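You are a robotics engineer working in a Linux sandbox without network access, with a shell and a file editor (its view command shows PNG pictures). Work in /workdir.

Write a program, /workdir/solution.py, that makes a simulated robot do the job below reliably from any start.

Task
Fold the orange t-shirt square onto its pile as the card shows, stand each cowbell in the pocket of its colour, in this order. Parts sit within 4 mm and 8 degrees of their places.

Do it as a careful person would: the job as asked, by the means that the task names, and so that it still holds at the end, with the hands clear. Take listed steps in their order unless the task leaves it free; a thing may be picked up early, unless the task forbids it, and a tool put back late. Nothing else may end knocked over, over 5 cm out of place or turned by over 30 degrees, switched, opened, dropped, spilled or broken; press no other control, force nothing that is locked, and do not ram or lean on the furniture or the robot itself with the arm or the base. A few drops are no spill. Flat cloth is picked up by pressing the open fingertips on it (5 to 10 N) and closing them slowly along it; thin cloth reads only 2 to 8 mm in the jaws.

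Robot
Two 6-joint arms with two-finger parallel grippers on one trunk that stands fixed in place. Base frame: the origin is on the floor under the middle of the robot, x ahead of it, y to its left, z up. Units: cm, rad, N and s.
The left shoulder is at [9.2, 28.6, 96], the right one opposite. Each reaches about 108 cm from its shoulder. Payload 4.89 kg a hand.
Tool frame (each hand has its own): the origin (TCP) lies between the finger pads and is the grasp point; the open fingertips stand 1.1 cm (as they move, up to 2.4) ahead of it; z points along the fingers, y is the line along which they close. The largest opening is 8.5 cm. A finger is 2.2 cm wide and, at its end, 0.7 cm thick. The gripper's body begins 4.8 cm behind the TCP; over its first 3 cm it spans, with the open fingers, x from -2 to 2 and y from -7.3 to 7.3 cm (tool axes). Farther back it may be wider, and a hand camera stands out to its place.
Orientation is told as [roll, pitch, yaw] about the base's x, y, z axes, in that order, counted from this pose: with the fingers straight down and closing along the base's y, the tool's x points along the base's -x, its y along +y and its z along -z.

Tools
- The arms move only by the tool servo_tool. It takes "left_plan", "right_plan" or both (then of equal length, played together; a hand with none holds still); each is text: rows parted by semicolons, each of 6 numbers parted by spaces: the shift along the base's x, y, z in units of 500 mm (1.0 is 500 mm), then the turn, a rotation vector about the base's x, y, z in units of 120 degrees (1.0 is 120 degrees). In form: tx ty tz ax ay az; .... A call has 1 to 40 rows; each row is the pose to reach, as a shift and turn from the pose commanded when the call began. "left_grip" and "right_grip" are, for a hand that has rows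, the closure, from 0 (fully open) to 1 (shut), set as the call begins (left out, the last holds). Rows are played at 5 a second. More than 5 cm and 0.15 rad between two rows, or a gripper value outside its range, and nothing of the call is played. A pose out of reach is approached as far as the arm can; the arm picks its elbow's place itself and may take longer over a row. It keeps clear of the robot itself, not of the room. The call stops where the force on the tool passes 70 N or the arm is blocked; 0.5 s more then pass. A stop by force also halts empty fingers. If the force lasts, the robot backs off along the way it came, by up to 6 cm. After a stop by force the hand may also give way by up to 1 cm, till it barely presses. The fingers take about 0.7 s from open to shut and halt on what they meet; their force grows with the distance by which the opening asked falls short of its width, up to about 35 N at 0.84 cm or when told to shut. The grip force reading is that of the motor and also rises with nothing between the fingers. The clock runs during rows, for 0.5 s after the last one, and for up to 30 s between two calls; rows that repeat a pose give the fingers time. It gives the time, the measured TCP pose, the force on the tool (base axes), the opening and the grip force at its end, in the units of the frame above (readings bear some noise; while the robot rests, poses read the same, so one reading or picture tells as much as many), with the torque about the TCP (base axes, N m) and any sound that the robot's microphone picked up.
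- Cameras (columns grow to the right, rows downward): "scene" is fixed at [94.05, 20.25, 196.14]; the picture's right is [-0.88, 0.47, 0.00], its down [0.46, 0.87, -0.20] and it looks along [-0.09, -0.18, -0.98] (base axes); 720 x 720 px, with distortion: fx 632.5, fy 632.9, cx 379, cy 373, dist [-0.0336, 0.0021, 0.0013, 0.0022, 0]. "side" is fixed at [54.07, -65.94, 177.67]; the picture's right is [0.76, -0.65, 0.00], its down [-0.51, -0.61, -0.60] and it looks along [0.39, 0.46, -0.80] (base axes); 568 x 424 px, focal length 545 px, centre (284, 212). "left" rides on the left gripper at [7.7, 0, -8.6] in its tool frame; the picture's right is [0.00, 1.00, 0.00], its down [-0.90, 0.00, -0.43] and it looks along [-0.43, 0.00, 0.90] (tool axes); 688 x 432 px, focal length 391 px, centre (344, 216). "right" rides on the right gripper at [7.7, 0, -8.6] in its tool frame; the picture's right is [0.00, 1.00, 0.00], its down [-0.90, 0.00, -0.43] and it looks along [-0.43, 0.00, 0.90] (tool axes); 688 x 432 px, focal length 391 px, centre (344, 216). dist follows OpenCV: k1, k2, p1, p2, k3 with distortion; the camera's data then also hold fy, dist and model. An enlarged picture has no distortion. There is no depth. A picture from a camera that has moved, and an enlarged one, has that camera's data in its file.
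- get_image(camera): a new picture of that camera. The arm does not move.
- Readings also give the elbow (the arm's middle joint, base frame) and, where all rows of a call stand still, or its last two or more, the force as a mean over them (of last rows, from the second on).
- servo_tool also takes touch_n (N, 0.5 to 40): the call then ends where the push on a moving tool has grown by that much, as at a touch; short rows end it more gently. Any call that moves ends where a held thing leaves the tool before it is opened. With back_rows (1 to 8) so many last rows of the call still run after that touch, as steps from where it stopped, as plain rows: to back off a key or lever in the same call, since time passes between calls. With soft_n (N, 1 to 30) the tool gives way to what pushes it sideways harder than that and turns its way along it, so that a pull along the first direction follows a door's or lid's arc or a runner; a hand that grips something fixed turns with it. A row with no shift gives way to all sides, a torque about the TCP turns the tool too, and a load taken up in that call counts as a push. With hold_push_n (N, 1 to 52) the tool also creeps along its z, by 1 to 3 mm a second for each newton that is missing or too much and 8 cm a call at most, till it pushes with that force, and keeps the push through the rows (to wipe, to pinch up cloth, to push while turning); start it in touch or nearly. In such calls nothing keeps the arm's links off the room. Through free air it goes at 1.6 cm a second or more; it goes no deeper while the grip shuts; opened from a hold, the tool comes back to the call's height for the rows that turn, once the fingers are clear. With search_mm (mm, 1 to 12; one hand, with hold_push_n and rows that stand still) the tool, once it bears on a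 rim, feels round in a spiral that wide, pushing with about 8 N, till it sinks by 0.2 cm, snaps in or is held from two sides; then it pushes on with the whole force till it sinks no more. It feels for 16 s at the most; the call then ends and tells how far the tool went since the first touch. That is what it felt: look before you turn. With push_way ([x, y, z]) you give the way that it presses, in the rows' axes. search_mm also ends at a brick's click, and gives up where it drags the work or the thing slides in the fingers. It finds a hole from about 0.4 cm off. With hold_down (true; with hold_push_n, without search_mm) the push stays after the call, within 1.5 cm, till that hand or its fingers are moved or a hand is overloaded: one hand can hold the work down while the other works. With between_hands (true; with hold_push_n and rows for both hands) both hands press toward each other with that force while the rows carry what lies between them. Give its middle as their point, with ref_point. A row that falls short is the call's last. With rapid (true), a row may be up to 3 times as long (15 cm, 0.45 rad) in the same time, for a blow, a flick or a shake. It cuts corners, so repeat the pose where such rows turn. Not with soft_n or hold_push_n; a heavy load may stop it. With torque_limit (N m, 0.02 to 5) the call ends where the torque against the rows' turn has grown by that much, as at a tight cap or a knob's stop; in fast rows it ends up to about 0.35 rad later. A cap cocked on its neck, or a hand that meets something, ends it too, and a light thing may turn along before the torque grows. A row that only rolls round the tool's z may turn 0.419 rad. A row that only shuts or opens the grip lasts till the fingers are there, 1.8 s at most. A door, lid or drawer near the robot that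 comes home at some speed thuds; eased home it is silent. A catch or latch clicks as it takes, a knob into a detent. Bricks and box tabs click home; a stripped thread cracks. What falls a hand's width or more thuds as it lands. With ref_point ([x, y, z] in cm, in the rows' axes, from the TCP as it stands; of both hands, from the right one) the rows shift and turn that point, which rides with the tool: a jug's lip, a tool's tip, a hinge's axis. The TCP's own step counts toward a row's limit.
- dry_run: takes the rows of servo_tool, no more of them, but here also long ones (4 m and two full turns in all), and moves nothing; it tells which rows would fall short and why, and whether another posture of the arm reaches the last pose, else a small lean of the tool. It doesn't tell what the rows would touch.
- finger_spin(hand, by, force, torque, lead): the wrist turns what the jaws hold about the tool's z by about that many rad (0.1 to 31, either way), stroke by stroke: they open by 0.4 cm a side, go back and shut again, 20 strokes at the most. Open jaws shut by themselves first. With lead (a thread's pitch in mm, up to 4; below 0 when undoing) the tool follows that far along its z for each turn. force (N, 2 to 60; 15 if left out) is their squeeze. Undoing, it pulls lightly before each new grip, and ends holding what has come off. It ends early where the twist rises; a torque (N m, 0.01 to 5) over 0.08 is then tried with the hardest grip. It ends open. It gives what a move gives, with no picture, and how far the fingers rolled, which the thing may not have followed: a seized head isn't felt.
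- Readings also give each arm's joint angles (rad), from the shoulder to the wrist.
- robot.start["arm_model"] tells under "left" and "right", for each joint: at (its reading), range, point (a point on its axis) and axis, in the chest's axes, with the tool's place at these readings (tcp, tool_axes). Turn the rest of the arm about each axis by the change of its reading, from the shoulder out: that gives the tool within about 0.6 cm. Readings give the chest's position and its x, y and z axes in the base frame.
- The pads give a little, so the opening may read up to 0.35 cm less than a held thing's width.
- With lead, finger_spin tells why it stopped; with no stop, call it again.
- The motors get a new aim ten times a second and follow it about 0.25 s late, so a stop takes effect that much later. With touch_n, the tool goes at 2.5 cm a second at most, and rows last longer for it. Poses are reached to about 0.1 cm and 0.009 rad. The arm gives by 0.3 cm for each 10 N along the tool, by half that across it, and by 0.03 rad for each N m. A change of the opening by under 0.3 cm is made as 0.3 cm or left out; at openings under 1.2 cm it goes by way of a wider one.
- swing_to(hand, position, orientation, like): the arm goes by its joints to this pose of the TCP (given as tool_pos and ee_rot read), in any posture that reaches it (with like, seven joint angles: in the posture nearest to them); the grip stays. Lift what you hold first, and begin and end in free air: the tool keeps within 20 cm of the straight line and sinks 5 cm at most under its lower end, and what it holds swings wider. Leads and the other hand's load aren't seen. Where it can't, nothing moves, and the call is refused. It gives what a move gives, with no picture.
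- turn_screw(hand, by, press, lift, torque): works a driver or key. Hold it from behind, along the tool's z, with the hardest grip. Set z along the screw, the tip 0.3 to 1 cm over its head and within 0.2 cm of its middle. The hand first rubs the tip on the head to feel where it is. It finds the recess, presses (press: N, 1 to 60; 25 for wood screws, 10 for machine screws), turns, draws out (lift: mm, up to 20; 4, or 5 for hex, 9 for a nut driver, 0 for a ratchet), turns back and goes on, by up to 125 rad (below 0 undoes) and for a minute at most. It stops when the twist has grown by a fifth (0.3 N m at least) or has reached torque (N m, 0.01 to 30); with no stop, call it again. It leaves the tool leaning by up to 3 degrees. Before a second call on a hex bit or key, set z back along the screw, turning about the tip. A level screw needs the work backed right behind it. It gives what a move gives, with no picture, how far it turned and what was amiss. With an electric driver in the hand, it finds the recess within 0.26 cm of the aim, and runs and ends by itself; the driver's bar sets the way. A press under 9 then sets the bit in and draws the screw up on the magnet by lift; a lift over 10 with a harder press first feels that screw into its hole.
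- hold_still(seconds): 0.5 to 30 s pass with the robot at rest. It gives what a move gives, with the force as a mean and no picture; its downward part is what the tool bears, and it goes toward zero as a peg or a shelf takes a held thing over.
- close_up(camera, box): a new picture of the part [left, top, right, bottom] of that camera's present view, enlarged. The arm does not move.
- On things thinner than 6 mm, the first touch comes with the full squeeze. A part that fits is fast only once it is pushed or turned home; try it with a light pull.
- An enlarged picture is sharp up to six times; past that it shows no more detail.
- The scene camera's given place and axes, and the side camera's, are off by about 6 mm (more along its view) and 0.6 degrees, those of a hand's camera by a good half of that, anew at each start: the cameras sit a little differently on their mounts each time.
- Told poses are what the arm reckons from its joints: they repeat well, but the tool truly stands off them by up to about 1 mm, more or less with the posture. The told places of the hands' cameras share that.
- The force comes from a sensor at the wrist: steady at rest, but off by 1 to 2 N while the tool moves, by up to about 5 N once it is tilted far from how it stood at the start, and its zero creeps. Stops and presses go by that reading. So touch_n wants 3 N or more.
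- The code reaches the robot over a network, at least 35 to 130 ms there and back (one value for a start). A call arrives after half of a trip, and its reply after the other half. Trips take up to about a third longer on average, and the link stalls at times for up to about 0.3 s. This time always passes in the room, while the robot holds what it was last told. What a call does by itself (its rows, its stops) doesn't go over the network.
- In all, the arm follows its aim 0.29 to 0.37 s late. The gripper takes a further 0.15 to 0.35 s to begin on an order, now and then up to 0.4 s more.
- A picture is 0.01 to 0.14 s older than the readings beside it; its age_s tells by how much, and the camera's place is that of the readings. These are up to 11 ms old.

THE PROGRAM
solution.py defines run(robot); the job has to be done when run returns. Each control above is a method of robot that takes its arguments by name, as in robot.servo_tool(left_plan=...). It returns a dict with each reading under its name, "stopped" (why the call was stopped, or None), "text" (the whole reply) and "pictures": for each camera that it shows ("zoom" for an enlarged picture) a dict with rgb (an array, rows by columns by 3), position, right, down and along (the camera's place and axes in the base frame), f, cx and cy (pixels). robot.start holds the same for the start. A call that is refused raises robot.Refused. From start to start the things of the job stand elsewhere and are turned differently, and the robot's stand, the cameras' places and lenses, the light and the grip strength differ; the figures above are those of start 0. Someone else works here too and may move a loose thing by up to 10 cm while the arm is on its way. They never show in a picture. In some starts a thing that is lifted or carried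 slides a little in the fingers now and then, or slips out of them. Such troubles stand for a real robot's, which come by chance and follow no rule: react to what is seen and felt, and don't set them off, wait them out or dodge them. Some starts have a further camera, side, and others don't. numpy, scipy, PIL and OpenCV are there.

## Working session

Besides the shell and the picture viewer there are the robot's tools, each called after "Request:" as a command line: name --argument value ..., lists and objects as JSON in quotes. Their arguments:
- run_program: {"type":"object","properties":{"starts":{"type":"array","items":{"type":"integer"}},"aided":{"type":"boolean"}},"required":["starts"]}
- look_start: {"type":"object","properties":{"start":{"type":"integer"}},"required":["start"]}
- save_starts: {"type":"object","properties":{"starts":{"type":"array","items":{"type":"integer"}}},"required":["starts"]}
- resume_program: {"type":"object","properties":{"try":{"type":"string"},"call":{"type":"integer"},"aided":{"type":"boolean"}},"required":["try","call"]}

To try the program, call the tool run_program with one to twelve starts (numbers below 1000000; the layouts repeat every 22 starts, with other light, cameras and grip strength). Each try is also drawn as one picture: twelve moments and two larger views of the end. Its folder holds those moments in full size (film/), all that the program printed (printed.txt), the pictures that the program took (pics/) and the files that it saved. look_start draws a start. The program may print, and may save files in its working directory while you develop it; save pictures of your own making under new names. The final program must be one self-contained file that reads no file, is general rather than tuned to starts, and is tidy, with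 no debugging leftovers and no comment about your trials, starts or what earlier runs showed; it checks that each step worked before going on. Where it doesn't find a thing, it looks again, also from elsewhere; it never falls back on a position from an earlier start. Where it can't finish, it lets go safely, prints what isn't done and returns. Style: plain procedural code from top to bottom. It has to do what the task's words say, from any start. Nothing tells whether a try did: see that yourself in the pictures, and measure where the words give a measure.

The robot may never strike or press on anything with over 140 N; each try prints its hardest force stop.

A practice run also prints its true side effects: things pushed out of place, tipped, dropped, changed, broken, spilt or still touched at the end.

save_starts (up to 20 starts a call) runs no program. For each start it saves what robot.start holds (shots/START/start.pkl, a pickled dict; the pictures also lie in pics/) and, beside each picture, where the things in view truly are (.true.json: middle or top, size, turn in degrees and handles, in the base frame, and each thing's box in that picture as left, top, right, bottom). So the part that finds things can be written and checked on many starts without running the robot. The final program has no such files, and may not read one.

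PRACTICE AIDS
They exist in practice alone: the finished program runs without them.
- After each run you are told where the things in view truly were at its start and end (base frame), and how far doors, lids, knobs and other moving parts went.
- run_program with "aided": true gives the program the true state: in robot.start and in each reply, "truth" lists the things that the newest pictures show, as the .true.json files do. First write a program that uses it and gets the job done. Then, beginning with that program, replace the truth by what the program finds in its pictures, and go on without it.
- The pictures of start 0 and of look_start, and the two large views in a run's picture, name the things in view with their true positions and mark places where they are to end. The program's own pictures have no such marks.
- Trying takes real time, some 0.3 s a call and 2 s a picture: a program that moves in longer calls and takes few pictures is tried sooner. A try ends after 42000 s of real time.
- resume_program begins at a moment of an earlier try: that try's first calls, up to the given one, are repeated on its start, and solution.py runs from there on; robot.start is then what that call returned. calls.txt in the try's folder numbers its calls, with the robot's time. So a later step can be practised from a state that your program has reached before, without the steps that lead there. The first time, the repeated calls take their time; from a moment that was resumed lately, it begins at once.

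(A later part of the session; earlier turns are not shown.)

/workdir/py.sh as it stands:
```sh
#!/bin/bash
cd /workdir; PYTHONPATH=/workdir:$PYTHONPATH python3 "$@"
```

Request:
run_program --starts '[1650,1651,1652,1653,1654,1657,1658,1660,1662,1663,1664,1669]' --aided true

```text
start 1650: the program ran to its end; ended at 1216 s after 556 calls; force stops 0; side effects: prize green on the floor; picture: runs/019_start1650/film.png
truly, at the start (base frame, cm): orange t-shirt middle [86.2, -13.4, 77.5], its own corners (two of the hem, then the upper outer ends) [[81.6, -12.6, 74.3], [85.3, -14.4, 74.1], [88.3, -21.7, 74.1], [87.4, -3.0, 74.1]], the middle of its top edge [91.7, -13.7, 74.7], 21% lying open; prize board middle [76.4, 27.4, 75.2], turned 11.0 degrees; gold cowbell middle [78.5, 1.9, 76.9], turned -111.0 degrees; silver cowbell middle [86.3, 19.3, 76.9], turned 32.0 degrees; red cowbell middle [66.8, 16.7, 76.9], turned 55.0 degrees; green cowbell middle [65.8, 28.0, 76.9], turned 83.0 degrees; blue cowbell middle [88.4, 44.9, 76.9], turned 5.0 degrees
truly, at the end (base frame, cm): orange t-shirt middle [81.5, -49.6, 79.4], its own corners (two of the hem, then the upper outer ends) [[91.5, -45.1, 78.9], [93.8, -52.2, 79.8], [77.5, -51.1, 78.7], [82.4, -43.9, 81.5]], the middle of its top edge [92.2, -47.6, 78.9], 28% lying open; prize board middle [76.3, 27.4, 75.2], turned 11.0 degrees; gold cowbell middle [78.4, 16.8, 78.7], turned -169.0 degrees; silver cowbell middle [77.4, 22.1, 78.7], turned 12.0 degrees; red cowbell middle [76.2, 27.5, 78.7], turned 12.0 degrees; green cowbell middle [92.4, 11.8, 1.1], turned 3.0 degrees; blue cowbell middle [88.4, 44.9, 76.9], turned 5.0 degrees; folded orange t-shirt middle [82.7, -48.9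, 77.1], turned -72.0 degrees; folded orange t-shirt middle [83.6, -47.6, 75.0], turned -74.0 degrees
Stopped, because a cowbell cannot be found, taken or seated. Not done: standing the cowbells in their pockets.

start 1651: the program ran to its end; ended at 646 s after 269 calls; force stops 0; side effects: none; picture: runs/019_start1651/film.png
truly, at the start (base frame, cm): orange t-shirt middle [76.8, -19.7, 77.5], its own corners (two of the hem, then the upper outer ends) [[72.2, -20.4, 74.3], [76.3, -20.9, 74.1], [81.6, -26.7, 74.1], [74.4, -9.5, 74.1]], the middle of its top edge [82.1, -18.0, 74.7], 20% lying open; prize board middle [69.3, 16.9, 75.2], turned 0.0 degrees; gold cowbell middle [61.1, 23.3, 76.9], turned -48.0 degrees; silver cowbell middle [67.9, 35.4, 76.9], turned -117.0 degrees; red cowbell middle [84.9, 13.6, 76.9], turned 25.0 degrees; green cowbell middle [59.8, 11.1, 76.9], turned 170.0 degrees; blue cowbell middle [61.1, -0.1, 76.9], turned -68.0 degrees
truly, at the end (base frame, cm): orange t-shirt middle [67.4, -50.5, 79.5], its own corners (two of the hem, then the upper outer ends) [[79.0, -49.3, 78.6], [78.3, -54.4, 79.1], [66.2, -50.2, 79.5], [69.1, -46.3, 81.3]], the middle of its top edge [77.6, -51.6, 79.6], 28% lying open; prize board middle [69.2, 17.1, 75.2], turned 0.0 degrees; gold cowbell middle [69.3, 6.2, 78.7], turned 180.0 degrees; silver cowbell middle [69.3, 11.6, 78.7], turned 180.0 degrees; red cowbell middle [69.2, 17.0, 78.7], turned 0.0 degrees; green cowbell middle [69.2, 22.5, 78.7], turned 179.0 degrees; blue cowbell middle [69.2, 27.8, 78.7], turned 0.0 degrees; folded orange t-shirt middle [68.9, -50.5, 77.1], turned -91.0 degrees; folded orange t-shirt middle [70.0, -50.1, 75.0], turned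 -93.0 degrees

start 1652: the program ran to its end; ended at 622 s after 274 calls; force stops 0; side effects: none; picture: runs/019_start1652/film.png
truly, at the start (base frame, cm): orange t-shirt middle [83.1, -26.6, 77.5], its own corners (two of the hem, then the upper outer ends) [[78.5, -27.0, 74.3], [82.6, -27.7, 74.1], [87.5, -33.9, 74.1], [81.4, -16.2, 74.1]], the middle of its top edge [88.5, -25.3, 74.6], 21% lying open; prize board middle [75.7, 10.0, 75.2], turned 4.0 degrees; gold cowbell middle [86.0, 13.8, 76.9], turned 104.0 degrees; silver cowbell middle [66.2, -12.7, 76.9], turned 1.0 degrees; red cowbell middle [80.7, 30.4, 76.9], turned -20.0 degrees; green cowbell middle [65.1, 31.3, 76.9], turned 41.0 degrees; blue cowbell middle [72.1, 33.7, 76.9], turned 149.0 degrees; folded orange t-shirt middle [76.7, -56.0, 77.1], turned -89.0 degrees; folded orange t-shirt middle [77.7, -55.6, 75.0], turned -91.0 degrees
truly, at the end (base frame, cm): orange t-shirt middle [74.9, -55.4, 79.4], its own corners (two of the hem, then the upper outer ends) [[85.5, -53.8, 78.6], [84.8, -56.3, 79.1], [74.4, -53.2, 78.8], [77.8, -51.5, 81.3]], the middle of its top edge [85.5, -56.2, 79.5], 27% lying open; prize board middle [75.7, 9.9, 75.2], turned 5.0 degrees; gold cowbell middle [76.7, -0.8, 78.7], turned 4.0 degrees; silver cowbell middle [76.1, 4.5, 78.7], turned 5.0 degrees; red cowbell middle [75.8, 9.9, 78.7], turned -176.0 degrees; green cowbell middle [75.2, 15.2, 78.7], turned 4.0 degrees; blue cowbell middle [74.8, 20.5, 78.7], turned -175.0 degrees; folded orange t-shirt middle [75.6, -54.6, 77.1], turned -89.0 degrees; folded orange t-shirt middle [77.1, -52.9, 75.0], turned -88.0 degrees

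start 1653: the program ran to its end; ended at 765 s after 306 calls; force stops 0; side effects: none; picture: runs/019_start1653/film.png
truly, at the start (base frame, cm): orange t-shirt middle [91.6, -12.9, 77.5], its own corners (two of the hem, then the upper outer ends) [[88.0, -15.8, 74.3], [91.8, -14.2, 74.1], [99.2, -16.6, 74.1], [84.4, -5.3, 74.1]], the middle of its top edge [95.3, -8.9, 74.6], 21% lying open; prize board middle [63.4, 14.3, 75.2], turned 58.0 degrees; gold cowbell middle [57.7, 5.3, 76.9], turned -94.0 degrees; silver cowbell middle [52.7, 9.4, 76.9], turned 0.0 degrees; red cowbell middle [75.4, -0.1, 76.9], turned -14.0 degrees; green cowbell middle [50.5, 27.1, 76.9], turned -87.0 degrees; blue cowbell middle [63.0, -7.8, 76.9], turned 117.0 degrees
truly, at the end (base frame, cm): orange t-shirt middle [108.2, -45.0, 79.7], its own corners (two of the hem, then the upper outer ends) [[112.1, -34.7, 78.3], [115.8, -39.2, 79.1], [113.1, -41.9, 79.7], [105.0, -52.4, 79.4]], the middle of its top edge [112.2, -34.9, 81.8], 27% lying open; prize board middle [63.5, 14.2, 75.2], turned 58.0 degrees; gold cowbell middle [72.8, 8.5, 78.7], turned -122.0 degrees; silver cowbell middle [68.2, 11.4, 78.7], turned -122.0 degrees; red cowbell middle [63.5, 14.3, 78.7], turned -121.0 degrees; green cowbell middle [58.9, 17.0, 78.7], turned -122.0 degrees; blue cowbell middle [54.3, 20.0, 78.7], turned 59.0 degrees

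start 1654: the program ran to its end; ended at 702 s after 307 calls; force stops 0; side effects: none; picture: runs/019_start1654/film.png
truly, at the start (base frame, cm): orange t-shirt middle [82.3, -18.1, 77.5], its own corners (two of the hem, then the upper outer ends) [[78.4, -20.5, 74.3], [82.4, -19.5, 74.1], [89.4, -22.9, 74.1], [76.4, -9.6, 74.1]], the middle of its top edge [86.6, -14.7, 74.7], 21% lying open; prize board middle [83.5, 23.5, 75.2], turned 0.0 degrees; gold cowbell middle [73.2, 18.9, 76.9], turned -58.0 degrees; silver cowbell middle [74.5, 33.5, 76.9], turned -32.0 degrees; red cowbell middle [75.6, 27.6, 76.9], turned 168.0 degrees; green cowbell middle [97.4, 10.7, 76.9], turned -42.0 degrees; blue cowbell middle [80.5, -4.9, 76.9], turned -82.0 degrees
truly, at the end (base frame, cm): orange t-shirt middle [86.2, -59.5, 79.4], its own corners (two of the hem, then the upper outer ends) [[97.8, -59.2, 78.6], [96.8, -63.9, 79.2], [87.8, -61.1, 78.6], [89.0, -55.8, 80.9]], the middle of its top edge [96.2, -61.0, 79.0], 28% lying open; prize board middle [83.5, 23.6, 75.2], turned 0.0 degrees; gold cowbell middle [83.5, 12.7, 78.7], turned 2.0 degrees; silver cowbell middle [83.4, 18.2, 78.7], turned 180.0 degrees; red cowbell middle [83.3, 23.6, 78.7], turned 180.0 degrees; green cowbell middle [83.4, 29.0, 78.7], turned 0.0 degrees; blue cowbell middle [83.4, 34.4, 78.7], turned -1.0 degrees

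start 1657: the program ran to its end; ended at 1136 s after 463 calls; force stops 0; side effects: none; picture: runs/019_start1657/film.png
truly, at the start (base frame, cm): orange t-shirt middle [74.1, -12.5, 77.5], its own corners (two of the hem, then the upper outer ends) [[69.7, -13.7, 74.3], [73.8, -13.8, 74.1], [79.7, -19.0, 74.1], [70.7, -2.6, 74.1]], the middle of its top edge [79.2, -10.3, 74.6], 21% lying open; prize board middle [70.2, 25.1, 75.2], turned -1.0 degrees; gold cowbell middle [92.6, 25.6, 76.9], turned 35.0 degrees; silver cowbell middle [83.5, 22.9, 76.9], turned -51.0 degrees; red cowbell middle [78.3, 9.7, 76.9], turned 32.0 degrees; green cowbell middle [61.3, 38.2, 76.9], turned -125.0 degrees; blue cowbell middle [66.1, -1.4, 76.9], turned -119.0 degrees
truly, at the end (base frame, cm): orange t-shirt middle [72.4, -47.3, 79.4], its own corners (two of the hem, then the upper outer ends) [[83.5, -50.2, 78.6], [81.3, -54.6, 79.1], [71.2, -47.5, 78.7], [75.8, -43.5, 81.0]], the middle of its top edge [82.1, -51.1, 79.1], 27% lying open; prize board middle [70.2, 25.2, 75.2], turned -3.0 degrees; gold cowbell middle [69.8, 14.4, 78.7], turned -3.0 degrees; silver cowbell middle [75.9, 22.7, 76.3], turned -2.0 degrees; red cowbell middle [86.9, 29.1, 76.9], turned 29.0 degrees; green cowbell middle [61.3, 38.2, 76.9], turned -125.0 degrees; blue cowbell middle [81.0, 32.2, 76.9], turned -121.0 degrees; folded orange t-shirt middle [73.9, -47.3, 77.1], turned -110.0 degrees; folded orange t-shirt middle [74.0, -46.6, 75.0], turned -111.0 degrees
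Stopped, because a cowbell cannot be found, taken or seated. Not done: standing the cowbells in their pockets.

start 1658: the program ran to its end; ended at 1347 s after 580 calls; force stops 0; side effects: none; picture: runs/019_start1658/film.png
truly, at the start (base frame, cm): orange t-shirt middle [64.6, -19.6, 77.5], its own corners (two of the hem, then the upper outer ends) [[60.1, -20.9, 74.3], [64.3, -20.9, 74.1], [70.2, -26.0, 74.1], [61.0, -9.8, 74.1]], the middle of its top edge [69.6, -17.4, 74.6], 21% lying open; prize board middle [83.6, 5.0, 75.2], turned 177.0 degrees; gold cowbell middle [63.2, 13.1, 76.9], turned 7.0 degrees; silver cowbell middle [66.1, 29.5, 76.9], turned -151.0 degrees; red cowbell middle [66.7, 6.0, 76.9], turned -137.0 degrees; green cowbell middle [59.1, 25.0, 76.9], turned 136.0 degrees; blue cowbell middle [65.5, 35.7, 76.9], turned 121.0 degrees
truly, at the end (base frame, cm): orange t-shirt middle [69.0, -50.1, 79.5], its own corners (two of the hem, then the upper outer ends) [[78.6, -53.8, 78.8], [76.8, -58.0, 79.2], [69.2, -52.2, 78.6], [73.8, -49.0, 81.1]], the middle of its top edge [78.3, -55.5, 78.9], 27% lying open; prize board middle [83.7, 5.2, 75.2], turned 177.0 degrees; gold cowbell middle [84.2, 15.8, 78.7], turned -2.0 degrees; silver cowbell middle [84.1, 10.5, 78.7], turned 178.0 degrees; red cowbell middle [83.8, 5.2, 78.7], turned -2.0 degrees; green cowbell middle [83.5, -0.2, 78.7], turned 178.0 degrees; blue cowbell middle [83.2, -5.5, 78.7], turned -2.0 degrees; folded orange t-shirt middle [70.5, -50.5, 77.1], turned -118.0 degrees; folded orange t-shirt middle [70.2, -49.1, 75.0], turned -116.0 degrees

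start 1660: the program ran to its end; ended at 2285 s after 1019 calls; force stops 0; side effects: none; picture: runs/019_start1660/film.png
truly, at the start (base frame, cm): orange t-shirt middle [75.8, -35.7, 77.5], its own corners (two of the hem, then the upper outer ends) [[71.4, -34.6, 74.3], [75.0, -36.6, 74.1], [77.6, -44.0, 74.1], [77.6, -25.4, 74.1]], the middle of its top edge [81.3, -36.2, 74.7], 21% lying open; prize board middle [85.7, -7.4, 75.2], turned -155.0 degrees; gold cowbell middle [59.0, -8.0, 76.9], turned 173.0 degrees; silver cowbell middle [69.8, 1.6, 76.9], turned 20.0 degrees; red cowbell middle [67.4, -9.2, 76.9], turned -58.0 degrees; green cowbell middle [65.9, 13.8, 76.9], turned -91.0 degrees; blue cowbell middle [57.4, 23.1, 76.9], turned -133.0 degrees; folded orange t-shirt middle [70.9, -59.8, 77.1], turned -111.0 degrees; folded orange t-shirt middle [71.9, -59.5, 75.0], turned -113.0 degrees
truly, at the end (base frame, cm): orange t-shirt middle [67.3, -59.7, 79.3], its own corners (two of the hem, then the upper outer ends) [[77.9, -65.1, 79.6], [75.0, -69.1, 79.4], [64.6, -55.2, 79.0], [73.1, -56.2, 81.6]], the middle of its top edge [75.7, -65.6, 79.1], 29% lying open; prize board middle [85.1, -6.9, 75.2], turned -155.0 degrees; gold cowbell middle [80.6, 2.8, 78.7], turned -155.0 degrees; silver cowbell middle [82.8, -1.9, 78.7], turned -155.0 degrees; red cowbell middle [85.1, -6.9, 78.7], turned 26.0 degrees; green cowbell middle [87.4, -11.7, 78.7], turned 25.0 degrees; blue cowbell middle [89.7, -16.8, 78.7], turned -155.0 degrees; folded orange t-shirt middle [69.1, -60.0, 77.1], turned -123.0 degrees; folded orange t-shirt middle [69.7, -59.6, 75.0], turned -127.0 degrees

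start 1662: the program ran to its end; ended at 654 s after 269 calls; force stops 0; side effects: none; picture: runs/019_start1662/film.png
truly, at the start (base frame, cm): orange t-shirt middle [66.1, -28.8, 77.5], its own corners (two of the hem, then the upper outer ends) [[62.0, -30.9, 74.3], [66.0, -30.1, 74.1], [72.8, -34.1, 74.1], [60.8, -19.9, 74.1]], the middle of its top edge [70.6, -25.7, 74.6], 21% lying open; prize board middle [77.4, -4.1, 75.2], turned 11.0 degrees; gold cowbell middle [62.3, 14.1, 76.9], turned 153.0 degrees; silver cowbell middle [79.6, 21.4, 76.9], turned 158.0 degrees; red cowbell middle [66.9, -8.0, 76.9], turned -66.0 degrees; green cowbell middle [62.0, 27.1, 76.9], turned 126.0 degrees; blue cowbell middle [68.6, 16.7, 76.9], turned -31.0 degrees
truly, at the end (base frame, cm): orange t-shirt middle [70.9, -64.3, 79.3], its own corners (two of the hem, then the upper outer ends) [[82.2, -65.7, 78.9], [80.5, -71.7, 79.2], [71.7, -64.3, 78.6], [74.7, -59.6, 81.0]], the middle of its top edge [80.7, -66.9, 78.8], 29% lying open; prize board middle [77.9, -4.4, 75.2], turned 9.0 degrees; gold cowbell middle [79.5, -15.2, 78.7], turned -171.0 degrees; silver cowbell middle [78.8, -9.7, 78.7], turned 9.0 degrees; red cowbell middle [78.0, -4.4, 78.7], turned -171.0 degrees; green cowbell middle [77.0, 0.8, 78.7], turned 9.0 degrees; blue cowbell middle [76.2, 6.2, 78.7], turned -171.0 degrees; folded orange t-shirt middle [71.5, -64.8, 77.1], turned -107.0 degrees; folded orange t-shirt middle [71.8, -63.6, 75.0], turned -107.0 degrees

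start 1663: the program ran to its end; ended at 1010 s after 448 calls; force stops 0; side effects: none; picture: runs/019_start1663/film.png
truly, at the start (base frame, cm): orange t-shirt middle [87.7, -16.1, 77.5], its own corners (two of the hem, then the upper outer ends) [[84.4, -19.3, 74.3], [88.0, -17.4, 74.1], [95.7, -19.2, 74.1], [80.0, -9.0, 74.1]], the middle of its top edge [91.2, -11.8, 74.7], 21% lying open; prize board middle [48.7, 16.9, 75.2], turned 140.0 degrees; gold cowbell middle [65.8, -3.4, 76.9], turned -101.0 degrees; silver cowbell middle [37.3, 20.0, 76.9], turned 57.0 degrees; red cowbell middle [62.8, 16.5, 76.9], turned -99.0 degrees; green cowbell middle [46.7, 0.4, 76.9], turned 129.0 degrees; blue cowbell middle [73.6, -1.2, 76.9], turned -50.0 degrees
truly, at the end (base frame, cm): orange t-shirt middle [102.4, -34.7, 79.5], its own corners (two of the hem, then the upper outer ends) [[103.1, -21.4, 79.6], [109.4, -28.8, 79.0], [106.1, -31.4, 79.7], [101.3, -37.4, 79.4]], the middle of its top edge [102.2, -23.8, 80.2], 28% lying open; prize board middle [48.7, 16.9, 75.2], turned 140.0 degrees; gold cowbell middle [55.7, 25.1, 78.7], turned 140.0 degrees; silver cowbell middle [52.3, 21.0, 78.7], turned 140.0 degrees; red cowbell middle [48.8, 16.8, 78.7], turned -40.0 degrees; green cowbell middle [45.1, 12.7, 78.7], turned 139.0 degrees; blue cowbell middle [41.6, 8.6, 78.7], turned -41.0 degrees
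Not done well: the shirt stands out over its pile by 2.9 cm.

start 1664: the program ran to its end; ended at 234 s after 99 calls; force stops 0; side effects: none; picture: runs/019_start1664/film.png
truly, at the start (base frame, cm): orange t-shirt middle [77.0, 26.1, 77.5], its own corners (two of the hem, then the upper outer ends) [[75.5, 21.8, 74.3], [77.8, 25.2, 74.1], [85.4, 27.1, 74.1], [66.8, 28.7, 74.1]], the middle of its top edge [78.0, 31.6, 74.6], 20% lying open; prize board middle [42.4, 54.4, 75.2], turned 45.0 degrees; gold cowbell middle [42.5, 35.9, 76.9], turned 78.0 degrees; silver cowbell middle [51.3, 62.9, 76.9], turned 27.0 degrees; red cowbell middle [56.7, 34.7, 76.9], turned -162.0 degrees; green cowbell middle [33.9, 48.6, 76.9], turned -80.0 degrees; blue cowbell middle [61.9, 41.6, 76.9], turned -4.0 degrees
truly, at the end (base frame, cm): orange t-shirt middle [50.6, 35.0, 75.5], its own corners (two of the hem, then the upper outer ends) [[33.5, 40.9, 74.1], [46.8, 34.6, 74.1], [51.8, 44.1, 74.1], [57.7, 37.5, 74.7]], the middle of its top edge [64.3, 35.4, 78.0], 30% lying open; prize board middle [36.3, 60.5, 75.2], turned 94.0 degrees; gold cowbell middle [56.4, 69.9, 76.9], turned 76.0 degrees; silver cowbell middle [49.1, 75.2, 76.9], turned 29.0 degrees; red cowbell middle [77.6, 55.1, 76.9], turned -159.0 degrees; green cowbell middle [33.9, 48.6, 76.9], turned -80.0 degrees; blue cowbell middle [71.2, 61.4, 76.9], turned -6.0 degrees
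Stopped, because the shirt cannot be picked up. Not done: folding the shirt onto its pile; putting the board back; standing the cowbells in their pockets.

start 1669: the program ran to its end; ended at 664 s after 264 calls; force stops 0; side effects: none; picture: runs/019_start1669/film.png
truly, at the start (base frame, cm): orange t-shirt middle [82.9, -23.1, 77.5], its own corners (two of the hem, then the upper outer ends) [[78.3, -23.5, 74.3], [82.4, -24.3, 74.1], [87.2, -30.5, 74.1], [81.3, -12.8, 74.1]], the middle of its top edge [88.3, -21.9, 74.6], 21% lying open; prize board middle [84.9, 6.6, 75.2], turned 177.0 degrees; gold cowbell middle [91.7, 27.7, 76.9], turned 117.0 degrees; silver cowbell middle [74.0, 26.4, 76.9], turned 100.0 degrees; red cowbell middle [72.8, -3.2, 76.9], turned -115.0 degrees; green cowbell middle [75.7, 17.9, 76.9], turned 102.0 degrees; blue cowbell middle [71.4, 3.6, 76.9], turned 55.0 degrees
truly, at the end (base frame, cm): orange t-shirt middle [91.9, -63.6, 79.5], its own corners (two of the hem, then the upper outer ends) [[102.2, -59.1, 78.7], [103.0, -63.0, 79.1], [94.3, -65.6, 79.3], [90.1, -55.9, 81.3]], the middle of its top edge [100.7, -58.2, 79.6], 29% lying open; prize board middle [84.9, 6.5, 75.2], turned 177.0 degrees; gold cowbell middle [85.4, 17.3, 78.7], turned 177.0 degrees; silver cowbell middle [85.2, 11.9, 78.7], turned 176.0 degrees; red cowbell middle [84.8, 6.5, 78.7], turned -2.0 degrees; green cowbell middle [84.4, 1.1, 78.7], turned -3.0 degrees; blue cowbell middle [84.1, -4.3, 78.7], turned -3.0 degrees
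```

```bash
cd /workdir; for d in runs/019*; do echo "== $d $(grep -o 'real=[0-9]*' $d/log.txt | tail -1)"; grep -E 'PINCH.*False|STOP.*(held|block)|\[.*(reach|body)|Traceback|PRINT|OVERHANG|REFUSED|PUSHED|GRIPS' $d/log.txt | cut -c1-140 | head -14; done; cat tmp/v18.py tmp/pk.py
```

```text
== runs/019_start1650 real=8635
082 press_and_slide<fetch_pile<put_on_pile t=225.2 real=4305 STOP stopped in row 4 (right hand): the held thing left  | r [12.3, -85.2, 8.5]
GRIPS 1.06 l [-6.8, 7.0] lean 36 cam 90 r [-7.0, -6.7] lean 0 cam 90
OVERHANG [0.8, -0.08, 0.67, 1.62] pile0 [15.7, -84.1, 1.0] 12 pile1 [14.7, -85.4, 3.1] 14 {'centre': [13.5, -85.9, 5.5], 'corners': [[3.1, -
PUSHED [20.04, -99.11] [19.78, -98.47] 14.68 [10.73, 9.06] pile0 [21.0, -96.4, 1.0] 16 pile1 [20.1, -97.7, 3.1] 18 {'centre': [18.9, -98.4, 
PRINT Stopped, because a cowbell cannot be found, taken or seated. Not done: standing the cowbells in their pockets.
== runs/019_start1651 real=7149
093 press_and_slide<fetch_pile<put_on_pile t=245.1 real=4611 STOP stopped in row 3 (right hand): the held thing left  | r [11.0, -79.4, 8.1]
GRIPS 1.41 l [-7.2, 7.0] lean 36 cam 90 r [-7.5, -7.8] lean 0 cam 90
OVERHANG [0.91, 0.49, 1.4, 1.61] pile0 [14.6, -80.2, 1.0] -8 pile1 [13.6, -80.1, 3.1] -5 {'centre': [12.2, -79.9, 5.5], 'corners': [[1.4, -8
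PUSHED [16.45, -90.67] [15.75, -89.67] -5.19 [10.69, 9.07] pile0 [17.3, -88.8, 1.0] -3 pile1 [16.2, -89.2, 3.1] -1 {'centre': [14.7, -89.2, 
== runs/019_start1652 real=7390
082 press_and_slide<fetch_pile<put_on_pile t=226.9 real=4371 STOP stopped in row 3 (right hand): the held thing left  | r [8.5, -71.6, 8.1] 
GRIPS 0.9 l [-7.5, 6.8] lean 36 cam 90 r [-7.5, -7.5] lean 0 cam 90
OVERHANG [1.18, -0.14, 2.28, 1.59] pile0 [12.1, -71.7, 1.0] -1 pile1 [11.1, -72.1, 3.1] 1 {'centre': [10.6, -72.7, 5.5], 'corners': [[1.4, -
PUSHED [14.03, -94.96] [13.17, -94.25] 1.33 [9.51, 9.02] pile0 [14.9, -91.9, 1.0] 2 pile1 [13.4, -93.7, 3.1] 1 {'centre': [12.7, -94.5, 5.4]
== runs/019_start1653 real=7701
GRIPS 2.27 l [-7.8, 7.2] lean 23 cam -90 r [-6.8, -7.1] lean 0 cam -90
OVERHANG [0.53, -0.35, -0.21, 2.22] pile0 [11.7, -70.1, 1.0] -8 pile1 [10.7, -69.8, 3.1] -6 {'centre': [8.4, -71.1, 5.7], 'corners': [[-1.0,
PUSHED [15.03, -97.24] [14.07, -96.61] -5.71 [10.62, 9.2] pile0 [15.6, -94.8, 1.0] -5 pile1 [14.3, -95.7, 3.1] -6 {'centre': [12.0, -97.2, 5
== runs/019_start1654 real=7254
GRIPS 1.36 l [-7.3, 6.8] lean 36 cam 90 r [-7.3, -6.8] lean 0 cam 90
OVERHANG [0.3, 0.6, 0.7, 1.8] pile0 [10.5, -70.0, 1.0] -4 pile1 [9.5, -70.2, 3.1] -0 {'centre': [8.2, -70.0, 5.4], 'corners': [[-1.7, -62.1,
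PUSHED [22.13, -102.07] [20.43, -103.17] 0.0 [10.7, 9.0] pile0 [22.0, -101.9, 1.0] -4 pile1 [20.9, -103.5, 3.1] -4 {'centre': [19.6, -103.3,
211 carry_bell<seat_bells t=523.9 real=6764 STOP stopped in row 5 (left hand): the held thing left   | l [10.0, -17.3, 5.9] F[-0.2, 0.1, 0.5
== runs/019_start1657 real=9070
PINCH fold_in_half<fold_shirt False l [3.2, -72.0, 0.1] lean 39 w2.99 r [16.3, -70.2, 0.1] lean 11 w3.04
GRIPS 0.9 l [-7.2, 5.9] lean 23 cam 90 r [-7.6, -7.0] lean 12 cam 90
OVERHANG [0.11, -0.04, 0.52, 1.37] pile0 [13.0, -70.3, 1.0] -24 pile1 [12.1, -70.7, 3.1] -22 {'centre': [10.7, -70.6, 5.5], 'corners': [[-1.
PUSHED [18.53, -90.87] [16.24, -91.44] -21.8 [10.77, 9.14] pile0 [17.3, -90.3, 1.0] -20 pile1 [17.2, -91.0, 3.1] -20 {'centre': [15.7, -91.0
PRINT Stopped, because a cowbell cannot be found, taken or seated. Not done: standing the cowbells in their pockets.
== runs/019_start1658 real=9220
142 press_and_slide<fetch_pile<put_on_pile t=348.0 real=5174 STOP stopped in row 3 (right hand): the held thing left  | r [10.2, -65.7, 8.2]
GRIPS 0.6 l [-7.2, 7.6] lean 23 cam 90 r [-7.8, -7.7] lean 0 cam 90
OVERHANG [0.02, 0.95, 0.93, 1.61] pile0 [13.4, -66.3, 1.0] -32 pile1 [12.6, -66.6, 3.1] -29 {'centre': [11.1, -66.0, 5.5], 'corners': [[-1.6
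PUSHED [18.7, -89.06] [16.59, -89.39] -29.58 [10.71, 9.15] pile0 [17.2, -88.2, 1.0] -26 pile1 [17.5, -89.6, 3.1] -28 {'centre': [16.0, -89.2
349 carry_bell<seat_bells t=820.7 real=7832  ['left hand out of reach, approached as far as the arm can: row 40 (row 40: joint 6 at its end 
355 let_go_of_bell<carry_bell<seat_bells t=837.9 real=7872  ['left hand out of reach, approached as far as the arm can: row 4 (row 4: joint 
== runs/019_start1660 real=11093
290 draw_cloth<lay_face_down<fold_shirt t=650.2 real=4030  ["right hand out of reach, approached as far as the arm can: row 18 (row 18: the 
GRIPS 0.6 l [-7.3, 7.5] lean 23 cam 90 r [-7.5, -7.5] lean 0 cam 90
OVERHANG [0.47, 0.51, 0.66, 1.64] pile0 [13.2, -64.1, 1.0] -23 pile1 [12.2, -64.5, 3.1] -21 {'centre': [10.5, -64.5, 5.4], 'corners': [[-1.3
PUSHED [18.31, -88.52] [16.0, -89.15] -18.43 [10.78, 9.04] pile0 [17.7, -88.3, 1.0] -37 pile1 [17.1, -88.7, 3.1] -33 {'centre': [15.3, -88.4
== runs/019_start1662 real=7439
GRIPS 0.6 l [-7.5, 7.6] lean 23 cam 90 r [-6.9, -8.1] lean 0 cam 90
OVERHANG [0.95, 2.08, 0.07, 1.41] pile0 [12.7, -62.1, 1.0] -22 pile1 [11.8, -62.4, 3.1] -19 {'centre': [11.2, -61.7, 5.3], 'corners': [[-0.6
PUSHED [19.55, -93.6] [18.76, -93.37] -19.65 [10.73, 9.09] pile0 [18.9, -92.3, 1.0] -17 pile1 [18.6, -93.5, 3.1] -17 {'centre': [18.0, -93.0
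== runs/019_start1663 real=8157
GRIPS 8.57 l [-7.2, 6.8] lean 36 cam 90 r [-7.9, -6.6] lean 0 cam 90
OVERHANG [1.49, 0.42, 0.85, 2.94] pile0 [13.1, -74.8, 1.0] 18 pile1 [12.2, -75.9, 3.1] 22 {'centre': [11.3, -76.9, 5.5], 'corners': [[-0.4, 
PUSHED [22.92, -90.28] [22.1, -89.32] 21.32 [10.85, 9.29] pile0 [22.5, -88.1, 1.0] 24 pile1 [21.9, -89.3, 3.1] 24 {'centre': [21.0, -90.6, 5
PRINT Not done well: the shirt stands out over its pile by 2.9 cm.
414 carry_bell<seat_bells t=930.6 real=7945 STOP stopped in row 24 (left hand): the held thing left  | l [11.0, -26.4, 5.8] F[0.1, -0.1, 0.0
== runs/019_start1664 real=3038
083 draw_cloth<spread_shirt<fold_shirt t=203.1 real=2412 STOP stopped in row 19 (right hand): the held thing lef  | l [5.2, -26.8, 33.6] F[0
PRINT Stopped, because the shirt cannot be picked up. Not done: folding the shirt onto its pile; putting the board back; standing the cowbel
== runs/019_start1669 real=7654
GRIPS 2.65 l [-7.1, 7.2] lean 36 cam 90 r [-7.7, -7.3] lean -9 cam 90
OVERHANG [0.65, 0.65, 0.99, 2.37] pile0 [14.9, -66.9, 1.0] 25 pile1 [14.2, -67.4, 3.1] 28 {'centre': [13.1, -68.4, 5.5], 'corners': [[1.0, -
PUSHED [23.44, -98.38] [24.26, -97.47] 27.76 [10.81, 9.11] pile0 [24.8, -95.8, 1.0] 28 pile1 [24.3, -96.4, 3.1] 29 {'centre': [23.3, -97.5, 
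from rows import *
pat=sys.argv[1]; rows={}
for s in shots(pat):
    by=s['by']
    if 'see_packet' in by and 'outline' in s and len(rows.get(s['dir'],[]))==0: rows.setdefault(s['dir'],[]).append(cell(s,16,8))
    if 'overhang' in by: rows[s['dir']].append(cell(s,16,8,5.0)); k=1
    if s['tag']=='peek' and len(rows.get(s['dir'],[]))==2: rows[s['dir']].append(cv2.resize(s['shot']['rgb'][30:290,170:520],(346,257)))
out=[np.hstack(r) for r in rows.values() if len(r)==3]
save('/workdir/tmp/a.jpg',tile(out,2))
import sys; sys.path.insert(0,'/workdir')
from dl import *
ims=[]; seen=set()
for s in shots(sys.argv[1],tag='peek'):
    if s['start'] in seen and len(sys.argv)<3: continue
    seen.add(s['start']); t=s['truth'].get('orange t-shirt',{})
    ims.append(label(s['shot']['rgb'][:300,120:570],'%d top %.1f'%(s['start'],t['top_z']-74)))
save('/workdir/tmp/a.jpg',tile(ims[:24],4))
```

```bash
cd /workdir && ./py.sh tmp/v18.py '019*' && cp tmp/a.jpg tmp/b.jpg && ./py.sh tmp/pk.py '019*'
```

```text
(no output)
```

View /workdir/tmp/b.jpg

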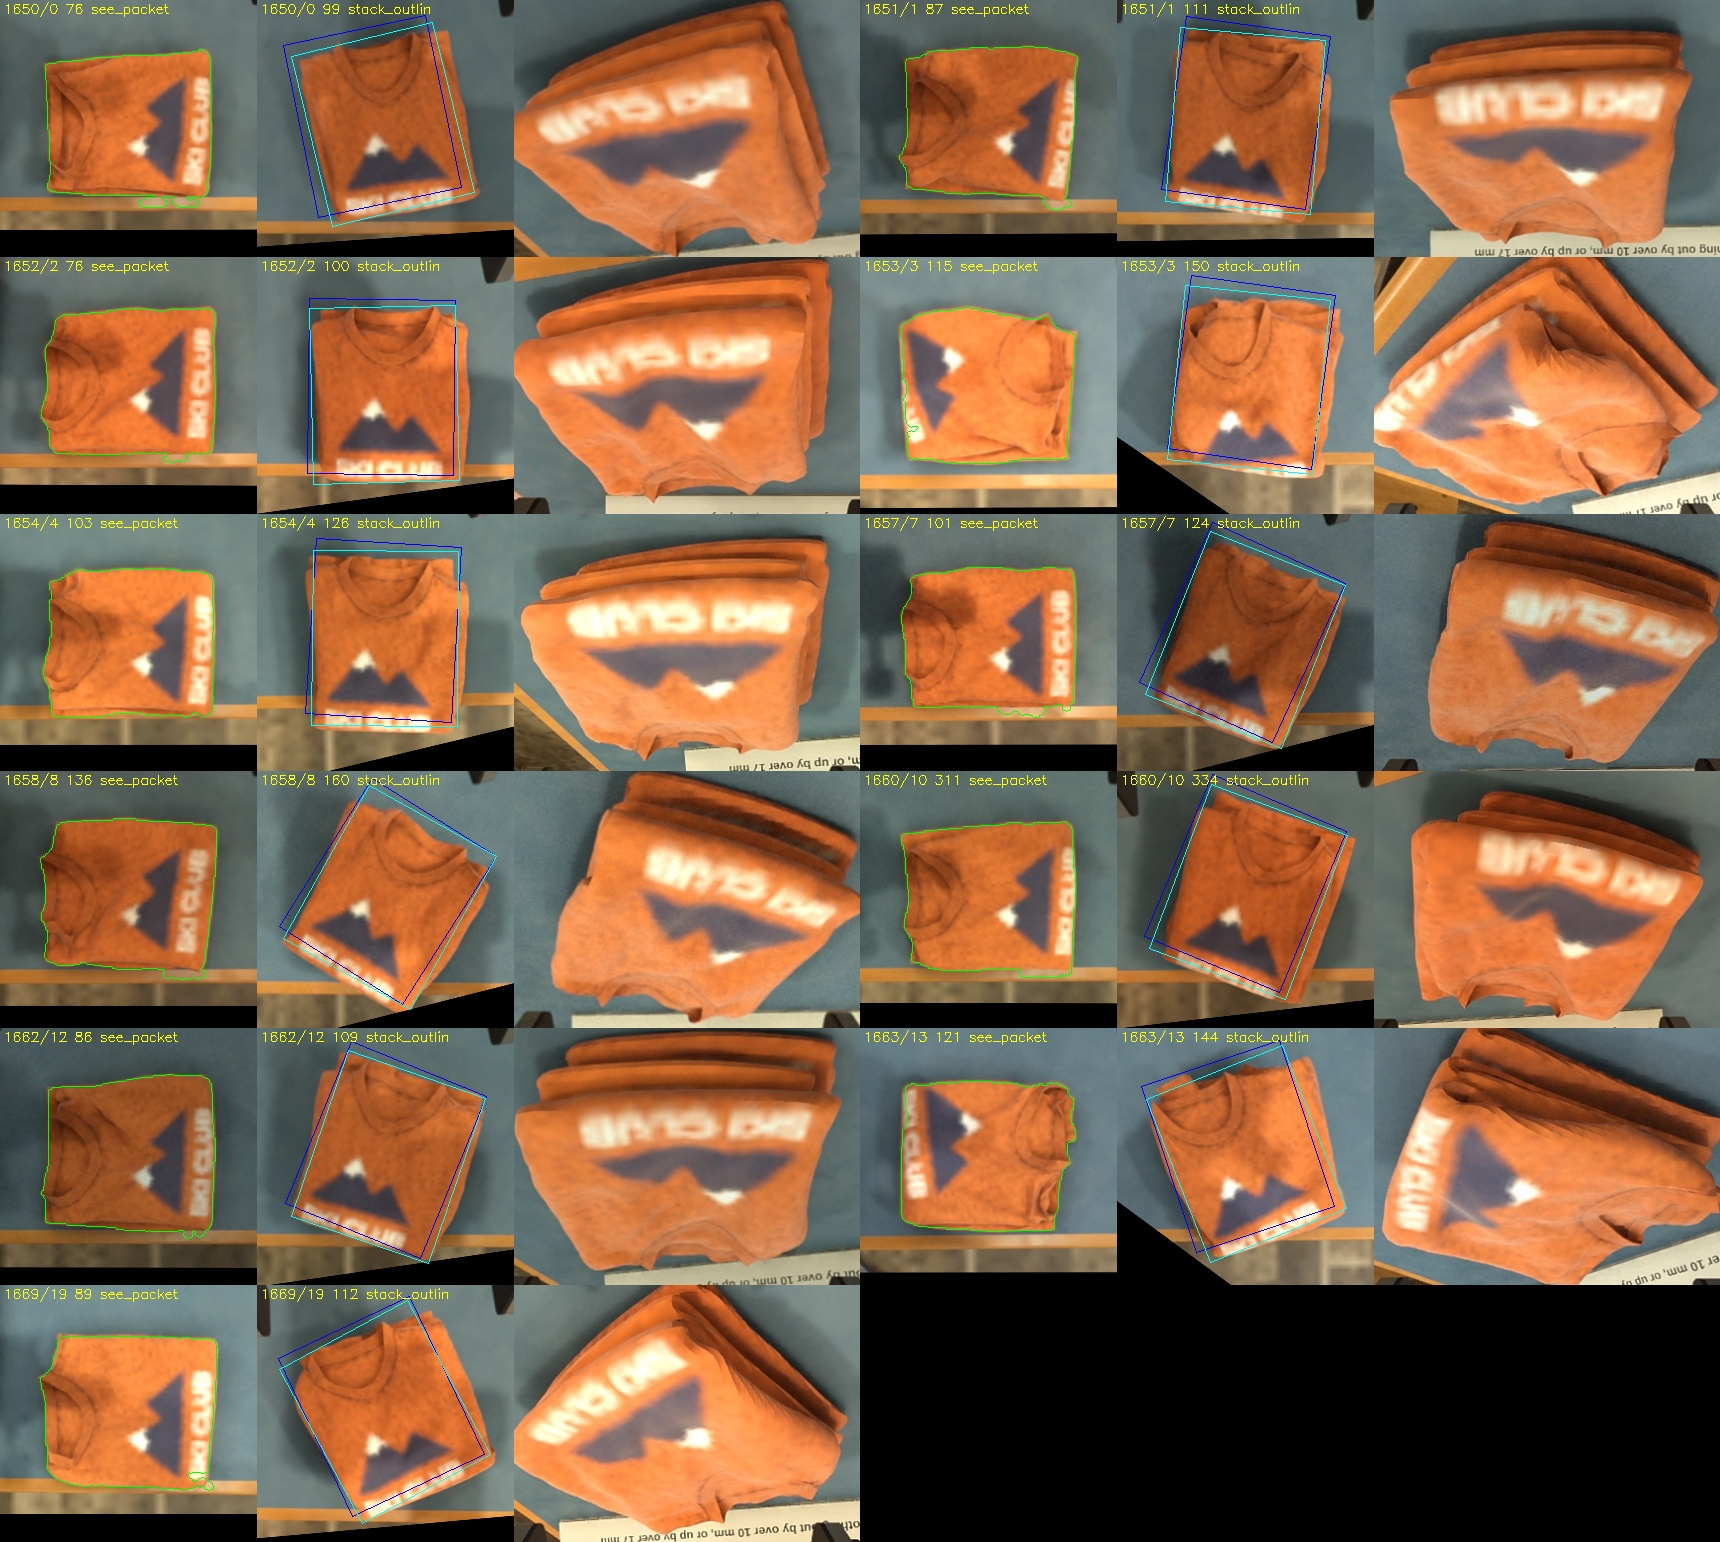

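View /workdir/tmp/a.jpg

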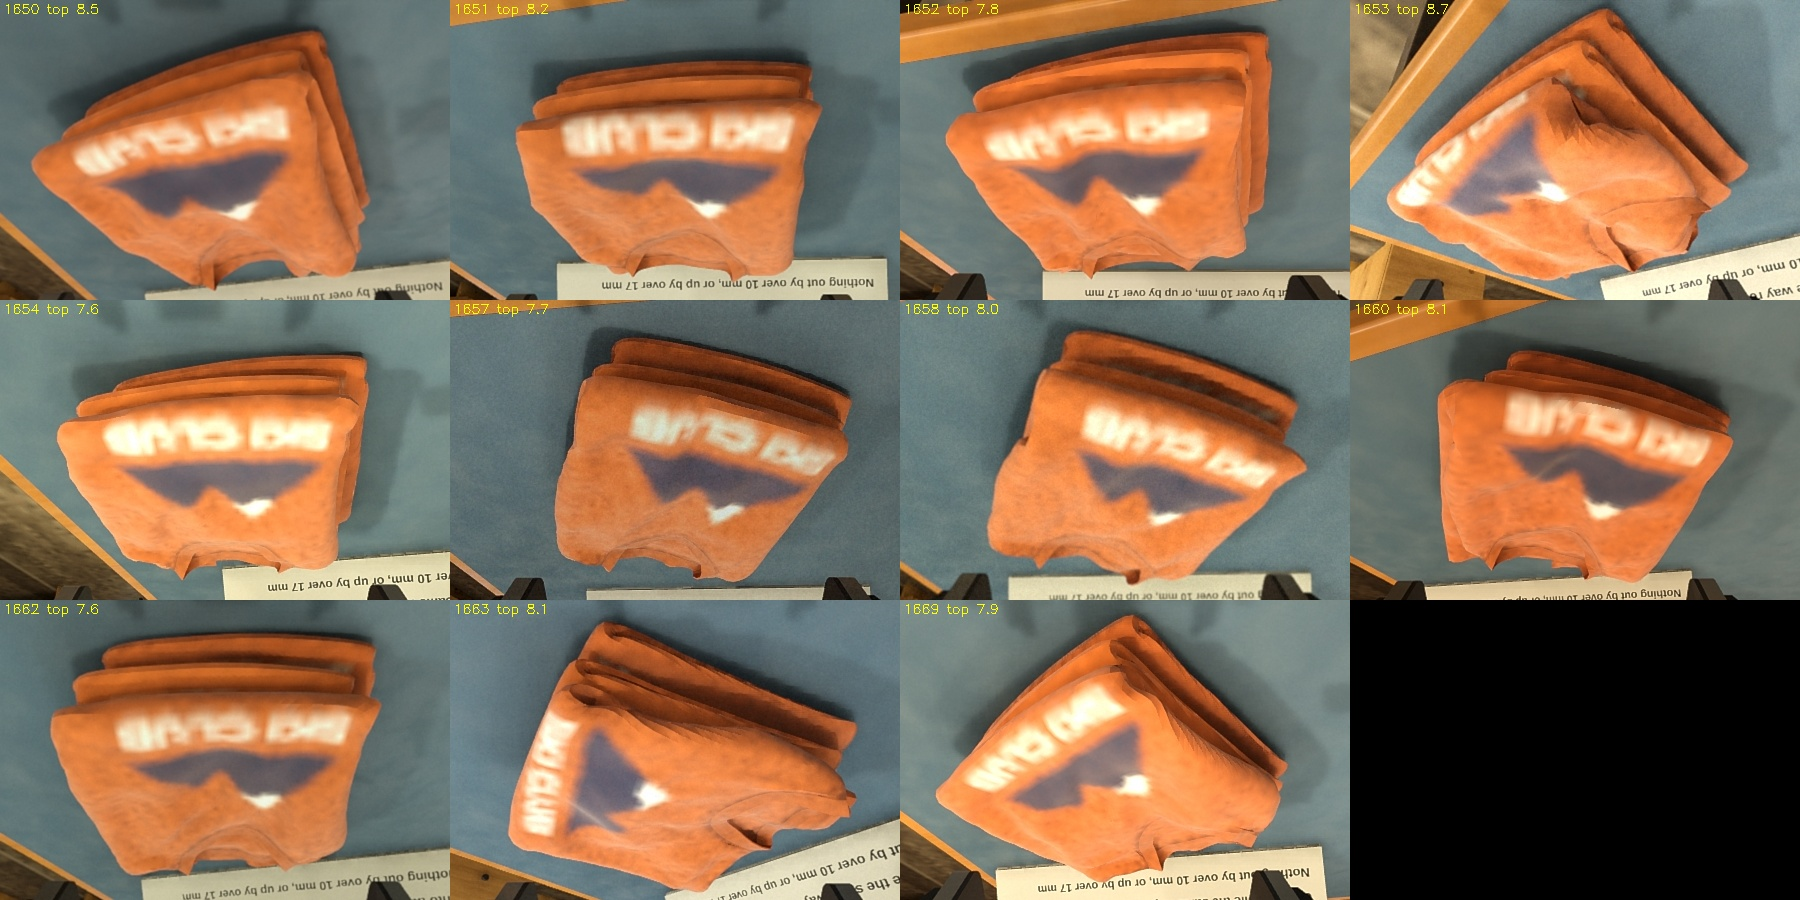

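```bash
cd /workdir && cat tmp/t18.py; ./py.sh tmp/t18.py '019*' 2>&1 | cut -c1-220; cat rows.py
```

```text
from dl import *
G=core('a_base.py'); g=type('g',(),G)
for s in shots(sys.argv[1],by=sys.argv[2] if len(sys.argv)>2 else 'overhang'):
    t=s['truth']['orange t-shirt']; p,y,_=tru(s,'pile1'); y=g.wrap(y+90,180); R=g.about_z(y)
    L=lambda q:((np.array(q)-s['origin'])@s['axes']-(*p[:2],0))@R
    C=L(t['corners']); 
    print(s['start'],s['start']%22,'x',C[:,0].min().round(1),C[:,0].max().round(1),'y',C[:,1].min().round(1),C[:,1].max().round(1),'corners',C.round(1).tolist(),'top',round(t['top_z']-74,1),'neck',L(t['neck']).round(1),'hem',L(t['own_corners'])[:2,:2].round(1).tolist())
print(t.keys(), s['truth']['pile1'])
1650 0 x -10.7 10.0 y -10.6 8.4 corners [[-9.9, 8.4, 5.6], [-10.7, -9.3, 6.1], [9.6, -10.6, 4.5], [10.0, 8.3, 4.7]] top 8.5 neck [ 9.5 -1.5  4.9] hem [[9.5, 1.0], [9.5, -6.4]]
1651 1 x -11.5 10.9 y -8.7 9.0 corners [[-11.5, -8.0, 6.3], [10.7, -8.7, 5.0], [10.9, 8.3, 5.0], [-10.0, 9.0, 5.1]] top 8.2 neck [ 8.7 -0.9  5.7] hem [[10.1, 1.5], [9.6, -3.7]]
1652 2 x -10.2 10.7 y -9.2 7.9 corners [[-9.6, 7.9, 5.8], [-10.2, -9.2, 6.3], [10.1, -8.7, 4.8], [10.7, 7.9, 4.5]] top 7.9 neck [10.1 -1.7  5.5] hem [[10.0, 0.8], [9.3, -1.8]]
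1653 3 x -10.8 10.0 y -10.3 6.5 corners [[-10.8, -9.9, 5.8], [10.0, -10.3, 4.7], [8.8, 5.6, 6.0], [-10.8, 6.5, 5.7]] top 8.7 neck [7.3 3.8 7.9] hem [[7.4, 4.0], [7.4, -1.7]]
1654 4 x -11.5 10.1 y -8.6 9.2 corners [[-11.2, 8.0, 5.5], [-11.5, -8.1, 5.7], [10.1, -8.6, 4.4], [9.9, 9.2, 5.5]] top 7.6 neck [ 8.7 -0.3  5. ] hem [[10.2, 1.6], [9.6, -3.1]]
1657 7 x -10.8 9.8 y -9.8 7.7 corners [[-10.7, -8.7, 5.9], [9.4, -9.8, 4.8], [9.8, 7.7, 4.4], [-10.8, 7.5, 5.9]] top 7.7 neck [ 9.2 -0.8  5.2] hem [[10.0, 0.6], [9.4, -4.2]]
1658 8 x -11.5 9.0 y -9.0 9.7 corners [[-11.5, -8.5, 5.2], [9.0, -9.0, 5.5], [7.8, 9.7, 6.0], [-10.8, 8.4, 6.4]] top 8.0 neck [ 9.1 -0.6  4.9] hem [[8.6, 1.1], [9.0, -3.6]]
1660 10 x -11.0 10.5 y -10.7 8.2 corners [[-10.3, -10.7, 6.0], [10.5, -9.8, 5.9], [10.4, 8.2, 5.1], [-11.0, 7.2, 6.1]] top 8.2 neck [ 8.8 -1.2  5.1] hem [[10.2, 0.5], [9.9, -4.3]]
1662 12 x -10.8 10.5 y -9.0 10.0 corners [[-10.0, -9.0, 6.0], [10.5, -8.7, 4.5], [10.3, 10.0, 4.4], [-10.8, 9.0, 5.7]] top 7.6 neck [9.4 0.8 4.8] hem [[10.5, 2.4], [10.5, -3.9]]
1663 13 x -10.8 11.1 y -10.9 8.3 corners [[-10.3, 8.3, 5.8], [-10.8, -8.2, 6.5], [7.6, -10.9, 5.0], [11.1, 7.5, 5.4]] top 8.1 neck [8.9 3.4 6.2] hem [[11.4, 3.4], [6.8, -5.1]]
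1669 19 x -11.7 10.8 y -10.9 8.4 corners [[-10.4, 8.4, 6.3], [-11.7, -8.7, 5.7], [8.6, -10.9, 4.6], [10.8, 6.6, 4.8]] top 7.9 neck [ 9.  -0.2  5.6] hem [[9.8, -1.7], [8.6, -5.5]]
dict_keys(['name', 'centre', 'corners', 'top_z', 'own_corners', 'lies_open', 'neck']) {'name': 'folded orange t-shirt', 'centre': [82.4, -33.6, 77.1], 'size': [18.9, 22.9, 2.1], 'yaw': -61.0, 'tilt': 0, 'foot_top_z': [76
"""montage of cloth stages: python3 rows.py 'runpattern' [scale] -> tmp/a.jpg"""
from dl import *
G=core('a_base.py','b_see.py','c_find.py'); g=type('g',(),G); st=G['state']
def setup2(s):
    st.clear(); st.update(origin=s['origin'],axes=s['axes'],reply=s['reply'],tint=dict(s['tint']),mount=dict(s['mount'])); g.set_frame(s['origin'][:2],g.bearing(s['axes'][:,0])); return s['shot']
def centre(sh):
    d=sh['along']+(-0.19)*sh['down']*1.0; d=sh['along']*np.cos(.148)-sh['down']*np.sin(.148); return (sh['position']-d*sh['position'][2]/d[2])[:2]
def cell(s,half=27,sc=4,h=None,mid=None):
    sh=setup2(s); a=s.get('args'); o=s.get('outline')
    if mid is None: mid=(o.max(0)+o.min(0))/2 if o is not None else centre(sh)
    if h is None: h=a[2] if a else 4.1
    v=g.plan_view(sh,mid,half,h,sc); im=v['rgb'].copy(); p0=v['places'][0,0]
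    P=lambda q:np.round((np.asarray(q)[...,1::-1]-p0[::-1])*sc).astype(np.int32)
    if o is not None and OUT: cv2.polylines(im,[P(o)],True,(0,255,0),1)
    for hand,p,R,w in s.get('marks',[]):
        y=R[:2,1]/np.linalg.norm(R[:2,1]); cv2.line(im,tuple(P(p-y*w/2).tolist()),tuple(P(p+y*w/2).tolist()),(255,0,255) if hand=='left' else (0,0,255),2)
    for n,c in (('pile0',(0,0,255)),('pile1',(0,255,255))):
        if n in s['truth'] and o is None:
            t=tru(s,n); cv2.polylines(im,[P(g.box(t[0][:2],t[1]+90,np.array([10.95,9.1]),0))],True,c,1)
    return label(im[::-1,::-1],'%d/%d %d %s'%(s['start'],s['start']%22,s['n'],s['by'].split('<')[1 if s['by'].startswith('look<') and not s['by'].startswith('look<look') else -1][:12]))
OUT='-n' not in sys.argv
if __name__=='__main__':
    A=[a for a in sys.argv[1:] if a[0]!='-']; sc=float(A[1]) if len(A)>1 else 4; only=A[2].split(',') if len(A)>2 else None; half=float(A[3]) if len(A)>3 else 27; rows={}
    for s in shots(A[0]):
        by=s['by']
        if (only and any(w in by for w in only)) or (not only and ('outline' in s or any(w in by for w in('overhang','find_pile')) or by=='look')): rows.setdefault(s['dir'],[]).append(cell(s,half,sc))
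    if only: out=tile([c for r in rows.values() for c in r],int(A[4]) if len(A)>4 else 6)
    else:
        n=max(map(len,rows.values())); out=tile([c for r in rows.values() for c in r+[r[0]*0]*(n-len(r))],n)
    save('/workdir/tmp/a.jpg',out)
```

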